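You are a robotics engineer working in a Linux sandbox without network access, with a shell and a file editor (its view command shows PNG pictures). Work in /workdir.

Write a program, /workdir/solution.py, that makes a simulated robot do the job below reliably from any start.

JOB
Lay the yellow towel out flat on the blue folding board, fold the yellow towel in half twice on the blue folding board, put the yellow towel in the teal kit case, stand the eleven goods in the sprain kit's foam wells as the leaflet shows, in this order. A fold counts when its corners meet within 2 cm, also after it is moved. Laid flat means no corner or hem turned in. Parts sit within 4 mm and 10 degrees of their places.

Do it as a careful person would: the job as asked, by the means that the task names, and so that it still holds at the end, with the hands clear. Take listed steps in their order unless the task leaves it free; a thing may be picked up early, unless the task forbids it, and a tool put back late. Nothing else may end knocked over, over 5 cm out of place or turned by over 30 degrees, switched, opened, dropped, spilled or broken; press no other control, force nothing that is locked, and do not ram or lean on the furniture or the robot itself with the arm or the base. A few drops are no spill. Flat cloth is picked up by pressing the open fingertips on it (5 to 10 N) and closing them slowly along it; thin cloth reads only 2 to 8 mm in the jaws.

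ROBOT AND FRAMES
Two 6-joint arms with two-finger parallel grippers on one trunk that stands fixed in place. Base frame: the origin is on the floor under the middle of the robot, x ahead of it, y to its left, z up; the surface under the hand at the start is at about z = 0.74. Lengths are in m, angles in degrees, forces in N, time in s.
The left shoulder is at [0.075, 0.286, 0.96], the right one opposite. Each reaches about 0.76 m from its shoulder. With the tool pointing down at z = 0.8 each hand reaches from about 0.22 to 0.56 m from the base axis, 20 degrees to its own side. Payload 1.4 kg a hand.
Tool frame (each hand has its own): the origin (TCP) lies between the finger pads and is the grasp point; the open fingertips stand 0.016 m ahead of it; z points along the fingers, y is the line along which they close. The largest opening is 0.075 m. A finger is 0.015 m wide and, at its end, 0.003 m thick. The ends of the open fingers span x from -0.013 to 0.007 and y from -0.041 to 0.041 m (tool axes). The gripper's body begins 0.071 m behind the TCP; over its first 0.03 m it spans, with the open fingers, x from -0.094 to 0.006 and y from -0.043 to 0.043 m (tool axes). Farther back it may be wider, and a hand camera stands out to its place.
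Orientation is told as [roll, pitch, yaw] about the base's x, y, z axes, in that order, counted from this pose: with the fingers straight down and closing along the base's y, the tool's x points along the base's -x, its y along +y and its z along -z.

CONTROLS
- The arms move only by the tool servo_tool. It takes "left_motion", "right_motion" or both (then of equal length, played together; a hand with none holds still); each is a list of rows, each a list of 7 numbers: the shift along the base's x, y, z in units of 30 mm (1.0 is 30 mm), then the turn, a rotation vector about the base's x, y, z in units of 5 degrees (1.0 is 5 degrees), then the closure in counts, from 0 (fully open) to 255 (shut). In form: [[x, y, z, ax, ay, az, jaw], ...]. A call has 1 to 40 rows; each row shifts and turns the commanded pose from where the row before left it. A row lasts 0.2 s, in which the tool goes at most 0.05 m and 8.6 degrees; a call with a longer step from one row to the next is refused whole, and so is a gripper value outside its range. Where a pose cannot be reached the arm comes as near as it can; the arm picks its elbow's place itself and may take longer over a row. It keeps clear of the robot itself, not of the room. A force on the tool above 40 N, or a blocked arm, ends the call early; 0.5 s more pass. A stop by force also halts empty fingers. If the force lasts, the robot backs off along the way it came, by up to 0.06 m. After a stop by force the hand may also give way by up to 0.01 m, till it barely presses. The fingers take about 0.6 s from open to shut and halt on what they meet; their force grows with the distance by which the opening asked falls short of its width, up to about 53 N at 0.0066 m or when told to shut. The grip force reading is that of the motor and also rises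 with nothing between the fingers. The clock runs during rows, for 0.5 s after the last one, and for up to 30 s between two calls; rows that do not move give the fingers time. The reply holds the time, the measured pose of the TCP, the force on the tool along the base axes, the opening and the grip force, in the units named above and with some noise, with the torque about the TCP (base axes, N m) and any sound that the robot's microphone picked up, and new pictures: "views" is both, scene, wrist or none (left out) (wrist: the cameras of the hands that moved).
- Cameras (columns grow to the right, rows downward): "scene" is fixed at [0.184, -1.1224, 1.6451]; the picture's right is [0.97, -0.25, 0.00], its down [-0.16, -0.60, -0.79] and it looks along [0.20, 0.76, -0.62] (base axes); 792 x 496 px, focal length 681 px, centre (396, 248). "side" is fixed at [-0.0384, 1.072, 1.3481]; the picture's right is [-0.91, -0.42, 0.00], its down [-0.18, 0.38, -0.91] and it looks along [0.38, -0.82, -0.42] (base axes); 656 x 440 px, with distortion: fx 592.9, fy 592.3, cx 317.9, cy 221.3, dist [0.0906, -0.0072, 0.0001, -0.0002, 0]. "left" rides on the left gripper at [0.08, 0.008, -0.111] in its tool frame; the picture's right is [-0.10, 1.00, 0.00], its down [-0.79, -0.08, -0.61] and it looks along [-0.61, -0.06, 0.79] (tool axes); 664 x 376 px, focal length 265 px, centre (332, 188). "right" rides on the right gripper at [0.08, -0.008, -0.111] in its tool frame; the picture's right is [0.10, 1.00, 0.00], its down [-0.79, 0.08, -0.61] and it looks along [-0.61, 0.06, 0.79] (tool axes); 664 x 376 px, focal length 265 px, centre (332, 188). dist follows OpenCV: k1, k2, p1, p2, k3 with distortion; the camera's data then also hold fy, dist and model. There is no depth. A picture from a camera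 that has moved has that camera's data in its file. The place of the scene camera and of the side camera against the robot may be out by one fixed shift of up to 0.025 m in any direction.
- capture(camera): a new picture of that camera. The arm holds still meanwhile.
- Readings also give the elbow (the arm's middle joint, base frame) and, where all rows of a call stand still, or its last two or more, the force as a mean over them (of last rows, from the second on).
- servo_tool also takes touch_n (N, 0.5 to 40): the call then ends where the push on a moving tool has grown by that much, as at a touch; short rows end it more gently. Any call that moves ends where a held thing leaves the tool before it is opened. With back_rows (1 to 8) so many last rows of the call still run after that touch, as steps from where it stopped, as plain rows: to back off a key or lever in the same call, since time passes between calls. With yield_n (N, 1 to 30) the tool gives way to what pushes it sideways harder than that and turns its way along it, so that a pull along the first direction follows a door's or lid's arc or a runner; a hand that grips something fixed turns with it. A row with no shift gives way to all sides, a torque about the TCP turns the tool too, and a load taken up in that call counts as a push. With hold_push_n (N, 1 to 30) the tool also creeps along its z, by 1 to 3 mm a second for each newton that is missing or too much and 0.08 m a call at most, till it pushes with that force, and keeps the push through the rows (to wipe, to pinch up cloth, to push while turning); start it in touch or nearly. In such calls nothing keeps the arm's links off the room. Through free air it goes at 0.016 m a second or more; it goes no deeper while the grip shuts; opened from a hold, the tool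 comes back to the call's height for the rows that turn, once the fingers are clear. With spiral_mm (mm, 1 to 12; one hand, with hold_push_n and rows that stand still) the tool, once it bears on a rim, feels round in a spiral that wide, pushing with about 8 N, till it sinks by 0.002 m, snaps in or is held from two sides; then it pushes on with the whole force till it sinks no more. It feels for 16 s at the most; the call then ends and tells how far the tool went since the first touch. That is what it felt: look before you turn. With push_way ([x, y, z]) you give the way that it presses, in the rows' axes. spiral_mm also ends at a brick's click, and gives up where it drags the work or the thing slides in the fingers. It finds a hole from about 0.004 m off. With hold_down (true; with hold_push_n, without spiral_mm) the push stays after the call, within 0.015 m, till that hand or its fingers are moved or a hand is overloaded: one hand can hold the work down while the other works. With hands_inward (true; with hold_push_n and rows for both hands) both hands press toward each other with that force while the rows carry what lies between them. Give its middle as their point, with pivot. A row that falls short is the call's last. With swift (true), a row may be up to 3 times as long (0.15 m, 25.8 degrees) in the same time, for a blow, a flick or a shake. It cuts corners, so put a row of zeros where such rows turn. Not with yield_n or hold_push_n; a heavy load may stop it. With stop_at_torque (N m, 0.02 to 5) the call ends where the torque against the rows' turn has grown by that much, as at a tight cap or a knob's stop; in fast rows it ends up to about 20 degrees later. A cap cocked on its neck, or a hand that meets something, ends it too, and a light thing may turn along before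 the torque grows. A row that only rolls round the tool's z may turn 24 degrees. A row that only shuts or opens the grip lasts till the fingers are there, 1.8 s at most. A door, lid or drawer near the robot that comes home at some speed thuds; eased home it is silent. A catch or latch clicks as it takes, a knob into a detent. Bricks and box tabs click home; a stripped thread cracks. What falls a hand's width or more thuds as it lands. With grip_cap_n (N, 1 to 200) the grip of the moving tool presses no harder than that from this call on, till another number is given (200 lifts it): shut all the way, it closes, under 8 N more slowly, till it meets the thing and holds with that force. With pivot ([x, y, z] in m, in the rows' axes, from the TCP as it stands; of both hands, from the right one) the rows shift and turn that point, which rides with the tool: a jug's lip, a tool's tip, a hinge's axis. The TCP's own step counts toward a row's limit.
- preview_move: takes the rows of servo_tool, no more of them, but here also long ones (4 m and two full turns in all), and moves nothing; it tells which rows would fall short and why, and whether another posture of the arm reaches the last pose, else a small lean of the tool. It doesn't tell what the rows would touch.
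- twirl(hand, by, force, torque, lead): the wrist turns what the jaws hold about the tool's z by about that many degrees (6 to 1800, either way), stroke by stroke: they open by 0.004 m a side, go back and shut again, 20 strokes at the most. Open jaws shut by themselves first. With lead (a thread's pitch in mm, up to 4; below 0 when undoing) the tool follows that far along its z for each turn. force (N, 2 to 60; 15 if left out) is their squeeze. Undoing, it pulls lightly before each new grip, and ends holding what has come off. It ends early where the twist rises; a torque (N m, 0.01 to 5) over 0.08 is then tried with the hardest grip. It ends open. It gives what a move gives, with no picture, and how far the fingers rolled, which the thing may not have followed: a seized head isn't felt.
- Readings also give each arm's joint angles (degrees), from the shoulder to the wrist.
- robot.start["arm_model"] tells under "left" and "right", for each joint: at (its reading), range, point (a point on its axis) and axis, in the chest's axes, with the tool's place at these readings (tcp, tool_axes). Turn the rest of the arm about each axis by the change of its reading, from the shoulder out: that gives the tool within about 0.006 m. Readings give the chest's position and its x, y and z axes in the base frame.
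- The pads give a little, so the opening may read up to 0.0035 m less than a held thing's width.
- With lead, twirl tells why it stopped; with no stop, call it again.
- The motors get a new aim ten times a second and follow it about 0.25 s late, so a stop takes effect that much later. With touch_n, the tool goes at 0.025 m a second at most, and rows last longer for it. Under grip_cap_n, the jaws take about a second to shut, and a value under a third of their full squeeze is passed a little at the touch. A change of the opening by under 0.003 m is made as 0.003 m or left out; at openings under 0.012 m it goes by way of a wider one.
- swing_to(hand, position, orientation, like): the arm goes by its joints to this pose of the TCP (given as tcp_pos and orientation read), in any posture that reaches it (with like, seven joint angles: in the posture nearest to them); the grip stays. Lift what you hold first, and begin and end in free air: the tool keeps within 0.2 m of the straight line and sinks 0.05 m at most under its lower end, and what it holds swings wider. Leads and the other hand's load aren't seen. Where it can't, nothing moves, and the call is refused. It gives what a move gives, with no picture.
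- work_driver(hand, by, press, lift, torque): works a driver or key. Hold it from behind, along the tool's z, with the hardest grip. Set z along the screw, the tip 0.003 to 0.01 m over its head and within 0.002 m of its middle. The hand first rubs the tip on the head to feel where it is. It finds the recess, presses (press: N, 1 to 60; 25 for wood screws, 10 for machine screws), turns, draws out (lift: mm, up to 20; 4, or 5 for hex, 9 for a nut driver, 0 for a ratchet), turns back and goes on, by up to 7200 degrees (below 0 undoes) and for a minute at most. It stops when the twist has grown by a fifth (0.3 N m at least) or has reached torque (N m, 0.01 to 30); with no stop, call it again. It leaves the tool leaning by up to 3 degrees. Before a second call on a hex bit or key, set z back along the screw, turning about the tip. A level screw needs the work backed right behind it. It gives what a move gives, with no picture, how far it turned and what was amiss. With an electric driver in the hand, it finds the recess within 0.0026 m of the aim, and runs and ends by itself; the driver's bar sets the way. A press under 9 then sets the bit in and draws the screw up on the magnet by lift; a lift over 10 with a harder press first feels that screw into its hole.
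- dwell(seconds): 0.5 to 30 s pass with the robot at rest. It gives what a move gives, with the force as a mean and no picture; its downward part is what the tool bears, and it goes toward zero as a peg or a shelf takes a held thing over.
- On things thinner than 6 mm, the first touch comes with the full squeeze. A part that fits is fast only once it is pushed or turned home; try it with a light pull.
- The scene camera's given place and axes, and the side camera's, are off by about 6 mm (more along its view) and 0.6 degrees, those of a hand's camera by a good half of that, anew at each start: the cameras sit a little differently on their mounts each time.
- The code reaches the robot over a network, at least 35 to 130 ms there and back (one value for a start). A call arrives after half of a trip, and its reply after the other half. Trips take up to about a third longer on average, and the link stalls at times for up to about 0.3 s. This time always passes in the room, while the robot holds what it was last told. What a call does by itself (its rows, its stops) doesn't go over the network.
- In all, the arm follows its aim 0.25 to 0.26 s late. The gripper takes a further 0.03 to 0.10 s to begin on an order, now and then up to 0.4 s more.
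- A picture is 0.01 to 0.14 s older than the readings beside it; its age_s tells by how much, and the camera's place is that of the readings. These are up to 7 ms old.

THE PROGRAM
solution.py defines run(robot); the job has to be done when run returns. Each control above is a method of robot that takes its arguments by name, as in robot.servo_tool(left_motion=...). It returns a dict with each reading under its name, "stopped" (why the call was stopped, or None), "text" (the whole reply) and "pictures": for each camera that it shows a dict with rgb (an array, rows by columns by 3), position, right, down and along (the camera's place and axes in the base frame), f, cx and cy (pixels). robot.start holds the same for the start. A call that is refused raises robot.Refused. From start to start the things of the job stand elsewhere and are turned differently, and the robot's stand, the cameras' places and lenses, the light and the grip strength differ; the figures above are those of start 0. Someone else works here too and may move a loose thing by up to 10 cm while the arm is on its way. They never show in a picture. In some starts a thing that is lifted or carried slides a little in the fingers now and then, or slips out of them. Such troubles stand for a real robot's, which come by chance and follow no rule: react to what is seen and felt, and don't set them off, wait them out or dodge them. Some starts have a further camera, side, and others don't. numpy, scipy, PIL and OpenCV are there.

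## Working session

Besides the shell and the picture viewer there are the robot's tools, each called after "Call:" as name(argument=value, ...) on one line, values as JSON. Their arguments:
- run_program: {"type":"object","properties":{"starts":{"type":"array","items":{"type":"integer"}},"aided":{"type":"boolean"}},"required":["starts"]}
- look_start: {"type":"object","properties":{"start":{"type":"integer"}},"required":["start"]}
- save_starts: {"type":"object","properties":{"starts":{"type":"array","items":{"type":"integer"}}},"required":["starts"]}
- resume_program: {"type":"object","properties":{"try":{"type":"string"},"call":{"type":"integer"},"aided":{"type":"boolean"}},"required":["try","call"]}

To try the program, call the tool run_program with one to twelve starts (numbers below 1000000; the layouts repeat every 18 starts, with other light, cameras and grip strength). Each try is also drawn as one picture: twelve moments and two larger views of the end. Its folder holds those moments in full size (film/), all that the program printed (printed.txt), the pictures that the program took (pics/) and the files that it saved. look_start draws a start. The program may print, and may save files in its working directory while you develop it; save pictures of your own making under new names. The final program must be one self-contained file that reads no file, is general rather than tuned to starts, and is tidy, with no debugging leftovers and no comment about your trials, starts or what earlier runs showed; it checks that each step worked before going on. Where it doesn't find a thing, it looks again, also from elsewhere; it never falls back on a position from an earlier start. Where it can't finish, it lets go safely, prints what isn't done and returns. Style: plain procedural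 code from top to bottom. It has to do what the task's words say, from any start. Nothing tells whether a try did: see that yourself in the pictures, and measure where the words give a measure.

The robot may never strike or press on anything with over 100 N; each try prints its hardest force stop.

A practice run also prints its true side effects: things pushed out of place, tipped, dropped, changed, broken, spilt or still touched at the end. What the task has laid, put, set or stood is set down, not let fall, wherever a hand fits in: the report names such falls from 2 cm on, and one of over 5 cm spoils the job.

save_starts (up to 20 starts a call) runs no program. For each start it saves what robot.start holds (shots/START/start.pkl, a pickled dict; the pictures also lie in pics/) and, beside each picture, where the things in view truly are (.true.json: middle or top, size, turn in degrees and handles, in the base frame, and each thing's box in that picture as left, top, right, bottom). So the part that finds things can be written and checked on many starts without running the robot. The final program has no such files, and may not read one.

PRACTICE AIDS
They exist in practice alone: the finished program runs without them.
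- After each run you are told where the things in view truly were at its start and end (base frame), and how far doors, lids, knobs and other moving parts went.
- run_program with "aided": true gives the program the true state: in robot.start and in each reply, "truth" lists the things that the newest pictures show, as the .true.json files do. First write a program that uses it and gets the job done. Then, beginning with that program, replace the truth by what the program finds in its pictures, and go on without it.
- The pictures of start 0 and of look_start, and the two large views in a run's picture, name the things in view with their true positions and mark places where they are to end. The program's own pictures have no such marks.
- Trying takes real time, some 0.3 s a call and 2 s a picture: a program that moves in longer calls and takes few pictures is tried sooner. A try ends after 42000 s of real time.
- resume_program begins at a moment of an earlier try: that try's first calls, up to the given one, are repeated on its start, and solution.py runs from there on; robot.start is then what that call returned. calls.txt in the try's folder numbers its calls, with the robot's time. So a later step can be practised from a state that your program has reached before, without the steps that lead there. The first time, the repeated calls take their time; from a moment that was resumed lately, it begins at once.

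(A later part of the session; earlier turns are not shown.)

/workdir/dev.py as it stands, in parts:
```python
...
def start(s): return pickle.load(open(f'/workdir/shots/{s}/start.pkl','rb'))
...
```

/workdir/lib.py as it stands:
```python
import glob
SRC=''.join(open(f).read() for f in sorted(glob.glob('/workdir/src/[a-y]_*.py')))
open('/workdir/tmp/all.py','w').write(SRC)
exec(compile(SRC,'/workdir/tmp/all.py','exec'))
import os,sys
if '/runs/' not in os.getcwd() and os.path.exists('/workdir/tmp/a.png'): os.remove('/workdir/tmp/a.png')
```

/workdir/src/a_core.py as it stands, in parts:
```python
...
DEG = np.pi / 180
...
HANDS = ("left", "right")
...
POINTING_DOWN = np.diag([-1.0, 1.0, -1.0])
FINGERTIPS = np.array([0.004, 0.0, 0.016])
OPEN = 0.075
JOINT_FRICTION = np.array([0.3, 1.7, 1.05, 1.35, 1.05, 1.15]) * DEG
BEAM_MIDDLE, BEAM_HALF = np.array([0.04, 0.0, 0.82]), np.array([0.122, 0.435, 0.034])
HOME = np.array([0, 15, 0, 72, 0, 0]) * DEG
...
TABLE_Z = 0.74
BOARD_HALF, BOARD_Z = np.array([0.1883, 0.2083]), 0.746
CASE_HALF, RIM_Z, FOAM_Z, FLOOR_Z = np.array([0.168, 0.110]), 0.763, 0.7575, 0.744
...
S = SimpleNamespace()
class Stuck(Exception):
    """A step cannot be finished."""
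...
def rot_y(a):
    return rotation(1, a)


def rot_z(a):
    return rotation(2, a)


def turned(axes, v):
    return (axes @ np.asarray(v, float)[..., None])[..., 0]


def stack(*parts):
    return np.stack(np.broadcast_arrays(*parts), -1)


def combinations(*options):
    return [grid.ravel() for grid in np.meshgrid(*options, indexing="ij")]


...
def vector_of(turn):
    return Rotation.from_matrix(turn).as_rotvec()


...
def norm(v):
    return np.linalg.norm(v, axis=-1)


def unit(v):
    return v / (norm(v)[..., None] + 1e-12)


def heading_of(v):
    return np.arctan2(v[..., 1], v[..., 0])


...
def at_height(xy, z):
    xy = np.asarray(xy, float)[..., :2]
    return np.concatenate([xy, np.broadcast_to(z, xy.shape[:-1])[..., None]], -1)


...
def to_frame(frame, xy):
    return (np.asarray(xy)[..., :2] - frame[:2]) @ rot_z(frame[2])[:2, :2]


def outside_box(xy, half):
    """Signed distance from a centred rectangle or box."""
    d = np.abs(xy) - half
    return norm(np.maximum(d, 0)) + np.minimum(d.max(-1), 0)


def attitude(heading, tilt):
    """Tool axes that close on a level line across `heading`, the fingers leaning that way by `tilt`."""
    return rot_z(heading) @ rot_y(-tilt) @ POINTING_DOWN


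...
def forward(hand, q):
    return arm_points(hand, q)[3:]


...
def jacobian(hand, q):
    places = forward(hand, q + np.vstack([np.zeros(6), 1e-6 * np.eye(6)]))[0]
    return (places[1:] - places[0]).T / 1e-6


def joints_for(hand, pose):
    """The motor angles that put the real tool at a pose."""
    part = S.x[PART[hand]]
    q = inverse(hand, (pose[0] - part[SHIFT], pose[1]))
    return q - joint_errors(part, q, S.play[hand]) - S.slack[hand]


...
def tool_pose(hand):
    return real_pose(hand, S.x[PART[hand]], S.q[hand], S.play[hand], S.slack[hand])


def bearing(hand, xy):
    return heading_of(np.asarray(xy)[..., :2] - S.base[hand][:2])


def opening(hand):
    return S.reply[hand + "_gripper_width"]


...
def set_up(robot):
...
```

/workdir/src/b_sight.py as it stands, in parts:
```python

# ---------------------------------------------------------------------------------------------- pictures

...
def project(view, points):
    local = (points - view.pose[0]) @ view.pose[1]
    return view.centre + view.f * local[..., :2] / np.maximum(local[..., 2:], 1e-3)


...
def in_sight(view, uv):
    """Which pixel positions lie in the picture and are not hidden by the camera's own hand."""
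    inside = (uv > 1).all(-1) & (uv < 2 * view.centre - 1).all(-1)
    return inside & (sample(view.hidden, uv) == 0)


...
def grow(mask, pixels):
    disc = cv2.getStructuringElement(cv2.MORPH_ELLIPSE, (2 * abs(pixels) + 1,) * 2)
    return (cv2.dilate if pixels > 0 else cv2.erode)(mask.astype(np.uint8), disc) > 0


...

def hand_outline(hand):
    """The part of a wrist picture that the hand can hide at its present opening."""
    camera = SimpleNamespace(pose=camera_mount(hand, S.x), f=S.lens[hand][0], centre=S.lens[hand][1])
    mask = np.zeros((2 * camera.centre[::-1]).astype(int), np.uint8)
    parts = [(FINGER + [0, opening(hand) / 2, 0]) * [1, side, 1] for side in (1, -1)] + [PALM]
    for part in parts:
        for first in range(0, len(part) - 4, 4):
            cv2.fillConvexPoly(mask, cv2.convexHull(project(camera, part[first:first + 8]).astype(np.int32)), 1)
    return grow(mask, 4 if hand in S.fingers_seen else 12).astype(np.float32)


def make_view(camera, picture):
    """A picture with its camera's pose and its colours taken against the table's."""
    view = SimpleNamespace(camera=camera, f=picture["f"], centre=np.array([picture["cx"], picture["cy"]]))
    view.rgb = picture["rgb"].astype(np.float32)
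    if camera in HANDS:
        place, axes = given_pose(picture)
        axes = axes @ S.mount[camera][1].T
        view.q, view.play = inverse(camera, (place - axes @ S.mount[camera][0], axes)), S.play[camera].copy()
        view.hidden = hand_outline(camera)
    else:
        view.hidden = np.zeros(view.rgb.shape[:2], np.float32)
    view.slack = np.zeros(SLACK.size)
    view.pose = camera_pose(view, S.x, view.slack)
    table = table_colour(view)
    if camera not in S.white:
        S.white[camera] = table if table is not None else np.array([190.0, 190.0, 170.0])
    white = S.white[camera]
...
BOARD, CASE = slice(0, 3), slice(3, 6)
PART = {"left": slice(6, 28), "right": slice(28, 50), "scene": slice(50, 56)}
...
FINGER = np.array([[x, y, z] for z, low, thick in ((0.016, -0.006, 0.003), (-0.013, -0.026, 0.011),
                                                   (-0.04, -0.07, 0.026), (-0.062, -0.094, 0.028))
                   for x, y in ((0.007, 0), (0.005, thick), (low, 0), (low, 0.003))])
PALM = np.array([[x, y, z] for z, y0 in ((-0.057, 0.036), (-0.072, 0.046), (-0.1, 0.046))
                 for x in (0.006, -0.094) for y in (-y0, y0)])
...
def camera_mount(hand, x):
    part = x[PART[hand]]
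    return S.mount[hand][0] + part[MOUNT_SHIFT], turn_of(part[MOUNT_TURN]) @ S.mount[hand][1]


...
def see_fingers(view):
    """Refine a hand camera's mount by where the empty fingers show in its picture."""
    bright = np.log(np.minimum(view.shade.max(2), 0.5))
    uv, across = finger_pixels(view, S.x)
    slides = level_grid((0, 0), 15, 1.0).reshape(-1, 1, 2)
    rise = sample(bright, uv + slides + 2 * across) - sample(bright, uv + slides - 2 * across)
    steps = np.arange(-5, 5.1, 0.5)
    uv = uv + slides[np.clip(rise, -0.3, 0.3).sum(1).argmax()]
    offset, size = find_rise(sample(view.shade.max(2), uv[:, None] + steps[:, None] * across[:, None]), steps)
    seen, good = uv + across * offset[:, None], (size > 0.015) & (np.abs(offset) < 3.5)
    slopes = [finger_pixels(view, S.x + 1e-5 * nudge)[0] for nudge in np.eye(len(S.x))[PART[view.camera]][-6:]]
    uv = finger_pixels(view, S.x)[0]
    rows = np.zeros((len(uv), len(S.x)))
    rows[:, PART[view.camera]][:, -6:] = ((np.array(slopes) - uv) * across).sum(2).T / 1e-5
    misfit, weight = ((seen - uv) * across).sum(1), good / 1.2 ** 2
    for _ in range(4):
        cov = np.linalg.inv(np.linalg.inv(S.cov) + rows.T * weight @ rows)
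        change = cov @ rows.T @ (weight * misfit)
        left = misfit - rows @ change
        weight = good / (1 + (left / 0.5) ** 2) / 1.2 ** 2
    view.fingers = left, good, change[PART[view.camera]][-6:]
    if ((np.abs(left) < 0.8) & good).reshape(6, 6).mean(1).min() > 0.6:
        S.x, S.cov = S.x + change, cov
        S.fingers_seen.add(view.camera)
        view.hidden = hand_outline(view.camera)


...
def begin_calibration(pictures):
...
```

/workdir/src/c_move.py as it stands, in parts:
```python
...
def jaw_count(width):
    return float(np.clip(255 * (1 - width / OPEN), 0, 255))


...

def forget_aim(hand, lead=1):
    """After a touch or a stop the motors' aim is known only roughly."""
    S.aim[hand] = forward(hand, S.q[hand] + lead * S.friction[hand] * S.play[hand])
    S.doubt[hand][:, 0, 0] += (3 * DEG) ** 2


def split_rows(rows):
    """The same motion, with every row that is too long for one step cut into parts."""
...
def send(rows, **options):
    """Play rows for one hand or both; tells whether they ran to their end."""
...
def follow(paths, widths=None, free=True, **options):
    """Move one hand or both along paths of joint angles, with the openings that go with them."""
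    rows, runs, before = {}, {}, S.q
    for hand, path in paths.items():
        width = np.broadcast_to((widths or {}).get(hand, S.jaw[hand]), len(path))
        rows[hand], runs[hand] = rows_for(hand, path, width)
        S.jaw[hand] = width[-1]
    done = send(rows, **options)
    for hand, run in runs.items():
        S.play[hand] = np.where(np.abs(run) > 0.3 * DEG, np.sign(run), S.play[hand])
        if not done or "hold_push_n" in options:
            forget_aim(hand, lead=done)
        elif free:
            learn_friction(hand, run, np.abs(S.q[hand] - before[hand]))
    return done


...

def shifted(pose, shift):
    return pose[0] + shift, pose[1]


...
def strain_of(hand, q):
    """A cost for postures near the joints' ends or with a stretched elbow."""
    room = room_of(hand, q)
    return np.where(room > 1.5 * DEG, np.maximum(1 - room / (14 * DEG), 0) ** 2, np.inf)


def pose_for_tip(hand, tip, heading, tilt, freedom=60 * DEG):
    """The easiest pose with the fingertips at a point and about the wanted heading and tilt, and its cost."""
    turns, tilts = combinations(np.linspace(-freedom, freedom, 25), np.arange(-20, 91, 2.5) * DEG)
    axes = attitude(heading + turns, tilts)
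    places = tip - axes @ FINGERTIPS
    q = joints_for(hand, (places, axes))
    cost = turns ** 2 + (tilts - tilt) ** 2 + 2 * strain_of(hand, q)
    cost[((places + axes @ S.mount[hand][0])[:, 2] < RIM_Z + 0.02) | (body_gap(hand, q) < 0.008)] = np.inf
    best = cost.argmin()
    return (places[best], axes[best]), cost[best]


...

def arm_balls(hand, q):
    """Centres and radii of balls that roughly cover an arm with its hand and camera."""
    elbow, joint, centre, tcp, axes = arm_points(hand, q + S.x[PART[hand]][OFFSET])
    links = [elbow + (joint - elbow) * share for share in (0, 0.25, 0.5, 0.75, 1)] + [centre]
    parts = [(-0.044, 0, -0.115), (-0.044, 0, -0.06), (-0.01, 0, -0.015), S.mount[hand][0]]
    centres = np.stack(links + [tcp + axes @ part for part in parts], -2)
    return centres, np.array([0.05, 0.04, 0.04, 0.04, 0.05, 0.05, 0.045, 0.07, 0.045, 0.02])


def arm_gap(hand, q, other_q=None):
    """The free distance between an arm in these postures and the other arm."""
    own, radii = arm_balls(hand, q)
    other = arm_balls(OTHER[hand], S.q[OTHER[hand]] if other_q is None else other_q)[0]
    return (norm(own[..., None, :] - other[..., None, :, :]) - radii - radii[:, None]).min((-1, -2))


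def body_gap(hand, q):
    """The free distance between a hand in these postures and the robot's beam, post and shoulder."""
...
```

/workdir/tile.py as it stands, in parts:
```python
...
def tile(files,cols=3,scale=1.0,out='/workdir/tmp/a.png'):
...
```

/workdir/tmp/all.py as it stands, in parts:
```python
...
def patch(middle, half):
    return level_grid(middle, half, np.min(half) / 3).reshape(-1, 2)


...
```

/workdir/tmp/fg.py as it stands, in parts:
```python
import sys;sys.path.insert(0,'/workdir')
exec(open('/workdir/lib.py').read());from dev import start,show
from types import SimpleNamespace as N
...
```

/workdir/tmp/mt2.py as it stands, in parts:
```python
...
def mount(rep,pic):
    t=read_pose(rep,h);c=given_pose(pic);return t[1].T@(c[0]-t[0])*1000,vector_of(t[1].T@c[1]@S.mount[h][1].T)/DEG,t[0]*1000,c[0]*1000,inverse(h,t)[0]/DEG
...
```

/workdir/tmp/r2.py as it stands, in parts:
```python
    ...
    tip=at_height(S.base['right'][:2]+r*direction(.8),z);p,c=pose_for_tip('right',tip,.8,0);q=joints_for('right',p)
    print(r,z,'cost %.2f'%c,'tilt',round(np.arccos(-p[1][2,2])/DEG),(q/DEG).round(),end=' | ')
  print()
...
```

```bash
cd /workdir && python3 - <<'EOF'
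p='src/c_move.py';s=open(p).read()
a=s.index("def pose_for_tip");b=s.index("def arm_balls")
s=s[:a]+'''def leaning(heading, toward, tilt):
    """Tool axes that close across `heading`, with the fingers leaning toward another heading."""
    return rot_z(toward) @ rot_y(-tilt) @ rot_z(heading - toward) @ POINTING_DOWN


def hand_corners(hand, width):
    """Points that bound a hand and its camera, in the tool's axes, without the fingertips."""
    finger = np.vstack([(FINGER[:8] + FINGER[4:12]) / 2, FINGER[4:]]) + [0, width / 2, 0]
    camera = S.mount[hand][0] + stack(*combinations(*[(-0.012, 0.012)] * 3))
    return np.vstack([finger, finger * [1, -1, 1], PALM, camera])


def furniture_gap(points):
    """The free distance from points down to the board or the case's rim, and ahead to the leaflet."""
    over_case = outside_box(to_frame(S.x[CASE], points), CASE_HALF) < 0.008
    ahead = S.x[BOARD][0] + BOARD_HALF[0] + 0.02 + 0.35 * (points[..., 2] - TABLE_Z) - points[..., 0]
    return np.minimum(points[..., 2] - np.where(over_case, RIM_Z, BOARD_Z), ahead).min(-1)


def easiest(hand, tip, axes, cost, width):
    """The easiest of these tool axes for having the fingertips at a point; gives the pose and its cost."""
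    places = np.broadcast_to(tip - axes @ FINGERTIPS, axes.shape[:-1])
    q = joints_for(hand, (places, axes))
    cost = cost + 2 * strain_of(hand, q)
    best = np.argsort(cost)[:200]
    corners = places[best, None] + hand_corners(hand, width) @ axes[best].transpose(0, 2, 1)
    cost[best[(furniture_gap(corners) < 0.003) | (body_gap(hand, q[best]) < 0.005)]] = np.inf
    best = best[cost[best].argmin()]
    return (places[best], axes[best]), cost[best]


def pose_for_tip(hand, tip, heading):
    """The easiest pose with the fingertips at a point, closing about across a heading, and its cost."""
    turns, leans, tilts = combinations(np.arange(-90, 91, 10) * DEG, np.array([-25, 0, 25]) * DEG,
                                       np.arange(-45, 88, 3) * DEG)
    axes = leaning(heading + turns, bearing(hand, tip) + leans, tilts)
    return easiest(hand, tip, axes, turns ** 2 + 0.3 * leans ** 2 + 0.7 * (tilts - 10 * DEG) ** 2, 0.03)


def tip_of(hand):
    tcp, axes = tool_pose(hand)
    return tcp + axes @ FINGERTIPS


def heading_now(hand):
    return heading_of(tool_pose(hand)[1][:, 1]) - np.pi / 2


def sight_error(camera, points):
    """About how far off points on the table come out when seen from a camera's place."""
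    sight = camera - points
    steep = np.maximum(sight[..., 2] / norm(sight), 0.05)
    return np.hypot(0.0045 * norm(sight), 0.004 * np.sqrt(1 - steep ** 2)) / steep


def viewpoint(hand, points, lowest, allowed=None):
    """A pose from which a hand's camera sees as many of the points as it can, closely and steeply."""
    middle = (points.min(0) + points.max(0)) / 2
    turns, tilts, distances, columns, rows = combinations(
        np.arange(-90, 91, 22.5) * DEG, np.arange(-24, 66, 8) * DEG, np.geomspace(0.17, 0.6, 9),
        [-0.6, 0, 0.6], [-0.45, -0.2])
    axes = attitude(bearing(hand, middle) + turns, tilts)
    place, turn = camera_mount(hand, S.x)
    cameras = middle - turned(axes @ turn, unit(stack(columns, rows, 1))) * distances[:, None]
    places = cameras - axes @ place
    q = joints_for(hand, (places, axes))
    fit = np.isfinite(strain_of(hand, q)) & (np.minimum(places[:, 2], cameras[:, 2] - 0.02) > lowest)
    fit &= (body_gap(hand, q) > 0.03) & (arm_gap(hand, q) > 0.03) & (allowed(places) if allowed else True)
    if not fit.any():
        raise Stuck("there is no place to look from")
    axes, places, cameras, q = axes[fit], places[fit], cameras[fit, None], q[fit]
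    local = (points - cameras) @ axes @ turn
    uv = S.lens[hand][1] + S.lens[hand][0] * local[..., :2] / np.maximum(local[..., 2:], 1e-3)
    hidden = grow(hand_outline(hand, OPEN), 6).astype(np.float32)
    seen = in_sight(SimpleNamespace(centre=S.lens[hand][1], hidden=hidden), uv) & (uv[..., 1] > 10)
    errors = np.where(seen, np.minimum(sight_error(cameras, points), 0.009), 0.012).mean(1)
    best = (errors / 0.002 + strain_of(hand, q) + 0.15 * np.abs(q - S.q[hand]).max(1)).argmin()
    return places[best], axes[best]


'''+s[b:]
s=s.replace('''def forget_aim(hand, lead=1):
    """After a touch or a stop the motors' aim is known only roughly."""
    S.aim[hand] = forward(hand, S.q[hand] + lead * S.friction[hand] * S.play[hand])
    S.doubt[hand][:, 0, 0] += (3 * DEG) ** 2


''','')
s=s.replace('''        if not done or "hold_push_n" in options:
            forget_aim(hand, lead=done)
        elif free:''','''        if not done:
            S.aim[hand] = forward(hand, S.q[hand])
        if not done or "hold_push_n" in options:
            S.doubt[hand][:, 0, 0] += (2 * DEG) ** 2
        elif free:''')
s=s.replace('''def shifted(pose, shift):''','''def bear_down(hands, force):
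    """Aim the motors so that the hands press straight down on what they touch, without sliding."""
    rows = {}
    for hand in hands:
        give = -force * jacobian(hand, S.q[hand])[2] / STIFFNESS + S.friction[hand] * np.eye(6)[1]
        last, S.aim[hand] = S.aim[hand], forward(hand, S.q[hand] + give)
        step = np.r_[(S.aim[hand][0] - last[0]) / 0.03, vector_of(S.aim[hand][1] @ last[1].T) / (5 * DEG)]
        rows[hand] = np.tile(np.r_[step / 3, jaw_count(S.jaw[hand])], (3, 1))
    send(rows)


def shifted(pose, shift):''')
open(p,'w').write(s)
p='src/a_core.py';s=open(p).read()
s=s.replace("BEAM_MIDDLE, BEAM_HALF =","STIFFNESS = np.array([80, 80, 80, 20, 20, 20])\nBEAM_MIDDLE, BEAM_HALF =")
open(p,'w').write(s)
p='src/b_sight.py';s=open(p).read()
s=s.replace('''def hand_outline(hand):
    """The part of a wrist picture that the hand can hide at its present opening."""''','''def hand_outline(hand, width):
    """The part of a wrist picture that the hand hides at an opening."""''')
s=s.replace("(FINGER + [0, opening(hand) / 2, 0])","(FINGER + [0, width / 2, 0])").replace("hand_outline(camera)","hand_outline(camera, opening(camera))").replace("hand_outline(view.camera)","hand_outline(view.camera, opening(view.camera))")
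open(p,'w').write(s)
EOF
cat > tmp/r3.py <<'EOF'
import sys,time;sys.path.insert(0,'/workdir')
exec(open('/workdir/lib.py').read());from dev import start,show
from types import SimpleNamespace as N
np.set_printoptions(precision=2,suppress=True,linewidth=220)
st=start(10);set_up(N(start=st));begin_calibration(st['pictures'])
for h in HANDS: S.x[PART[h]][:16]=0
def info(h,tip,hd):
    p,c=pose_for_tip(h,np.array(tip),hd*DEG);print(h,tip,hd,'cost %.2f'%c,'tilt %.0f'%(np.arccos(-p[1][2,2])/DEG),'head %.0f'%((heading_of(p[1][:,1])-np.pi/2)/DEG%360),(joints_for(h,p)/DEG).round())
t=time.time()
for x in(.2,.23,.26):
    for y in(.3,.36,.44): info('left',(x,y,1.07),90)
for x in(.53,.55,.57): info('right',(x,.175,.765),90);info('right',(x,.175,.775),0)
for x in(.57,.6,.62): info('right',(x,.175,1.07),90)
info('left',(.36,.1,1.17),0);info('left',(.36,.58,.78),0);print(time.time()-t)
for c in((.4,.3),(.5,.15),(.3,.4),(.33,.15)):
  for half in(.15,.07):
    pts=at_height(patch(c,half),BOARD_Z);t=time.time();p=viewpoint('left',pts,BOARD_Z+.12);cam=p[0]+p[1]@S.mount['left'][0]
    v=N(pose=(cam,p[1]@S.mount['left'][1]),f=265,centre=np.array([332,188]),hidden=hand_outline('left',OPEN));seen=in_sight(v,project(v,pts))
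    print(c,half,cam,'seen %.2f'%seen.mean(),np.percentile(sight_error(cam,pts[seen]),[10,50,100])*1000,'%.2f'%(time.time()-t))
EOF
python3 tmp/r3.py
```

```text
left (0.2, 0.3, 1.07) 90 cost 1.21 tilt 39 head 73 [ -6. -53.  24.  84.  19. -80.]
left (0.2, 0.36, 1.07) 90 cost 0.41 tilt 42 head 62 [ 56. -49.  25.  77. -21. -21.]
left (0.2, 0.44, 1.07) 90 cost 0.11 tilt 33 head 85 [ 60. -34.  18.  74.  -8. -32.]
left (0.23, 0.3, 1.07) 90 cost 0.28 tilt 42 head 77 [ 41. -49.  29.  76. -26. -47.]
left (0.23, 0.36, 1.07) 90 cost 0.16 tilt 36 head 86 [ 47. -42.  24.  75. -16. -48.]
left (0.23, 0.44, 1.07) 90 cost 0.09 tilt 30 head 86 [ 53. -27.  15.  74.  -7. -39.]
left (0.26, 0.3, 1.07) 90 cost 0.12 tilt 33 head 90 [ 25. -39.  24.  75. -14. -68.]
left (0.26, 0.36, 1.07) 90 cost 0.10 tilt 30 head 88 [ 36. -32.  19.  75. -10. -56.]
left (0.26, 0.44, 1.07) 90 cost 0.06 tilt 27 head 87 [ 47. -21.  10.  74.  -5. -44.]
right (0.53, 0.175, 0.765) 90 cost 0.36 tilt 51 head 77 [ 49.  67. -28.  -0.  -3. -42.]
right (0.53, 0.175, 0.775) 0 cost 0.36 tilt 51 head 13 [ 42.  66. -28.   1.   3.  43.]
right (0.55, 0.175, 0.765) 90 cost 0.43 tilt 54 head 75 [ 48.  70. -31.  -3.  -3. -44.]
right (0.55, 0.175, 0.775) 0 cost 0.43 tilt 54 head 14 [ 41.  69. -31.  -2.   3.  42.]
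right (0.57, 0.175, 0.765) 90 cost 0.54 tilt 60 head 71 [ 47.  72. -30. -12.  -3. -45.]
right (0.57, 0.175, 0.775) 0 cost 0.55 tilt 57 head 7 [ 39.  71. -33.  -5.   3.  51.]
right (0.57, 0.175, 1.07) 90 cost 1.00 tilt 78 head 56 [ 47.  44. -31.  -1.  -4. -46.]
right (0.6, 0.175, 1.07) 90 cost 1.22 tilt 84 head 48 [ 45.  48. -33. -10.  -4. -48.]
right (0.62, 0.175, 1.07) 90 cost 1.44 tilt 87 head 45 [ 45.  52. -36. -14.  -4. -59.]
left (0.36, 0.1, 1.17) 0 cost 0.22 tilt 42 head 353 [-28.   2. -28.  75.  -4. -29.]
left (0.36, 0.58, 0.78) 0 cost 0.00 tilt 9 head 0 [39. 39.  4. 37.  1. 39.]
0.12112975120544434
(0.4, 0.3) 0.15 [0.27 0.19 1.08] seen 0.82 [1.93 3.22 5.68] 0.11
(0.4, 0.3) 0.07 [0.38 0.23 1.11] seen 0.96 [1.72 1.99 2.65] 0.09
(0.5, 0.15) 0.15 [0.35 0.3  1.06] seen 0.82 [2.15 3.97 6.81] 0.08
(0.5, 0.15) 0.07 [0.47 0.11 1.02] seen 0.90 [1.29 1.67 2.72] 0.05
(0.3, 0.4) 0.15 [0.17 0.29 1.08] seen 0.82 [1.93 3.22 5.68] 0.07
(0.3, 0.4) 0.07 [0.3  0.42 1.07] seen 0.94 [1.5  1.7  2.16] 0.06
(0.33, 0.15) 0.15 [0.17 0.18 1.08] seen 0.73 [1.93 2.9  5.1 ] 0.08
(0.33, 0.15) 0.07 [0.28 0.1  1.11] seen 0.94 [1.7  1.99 2.72] 0.07
```

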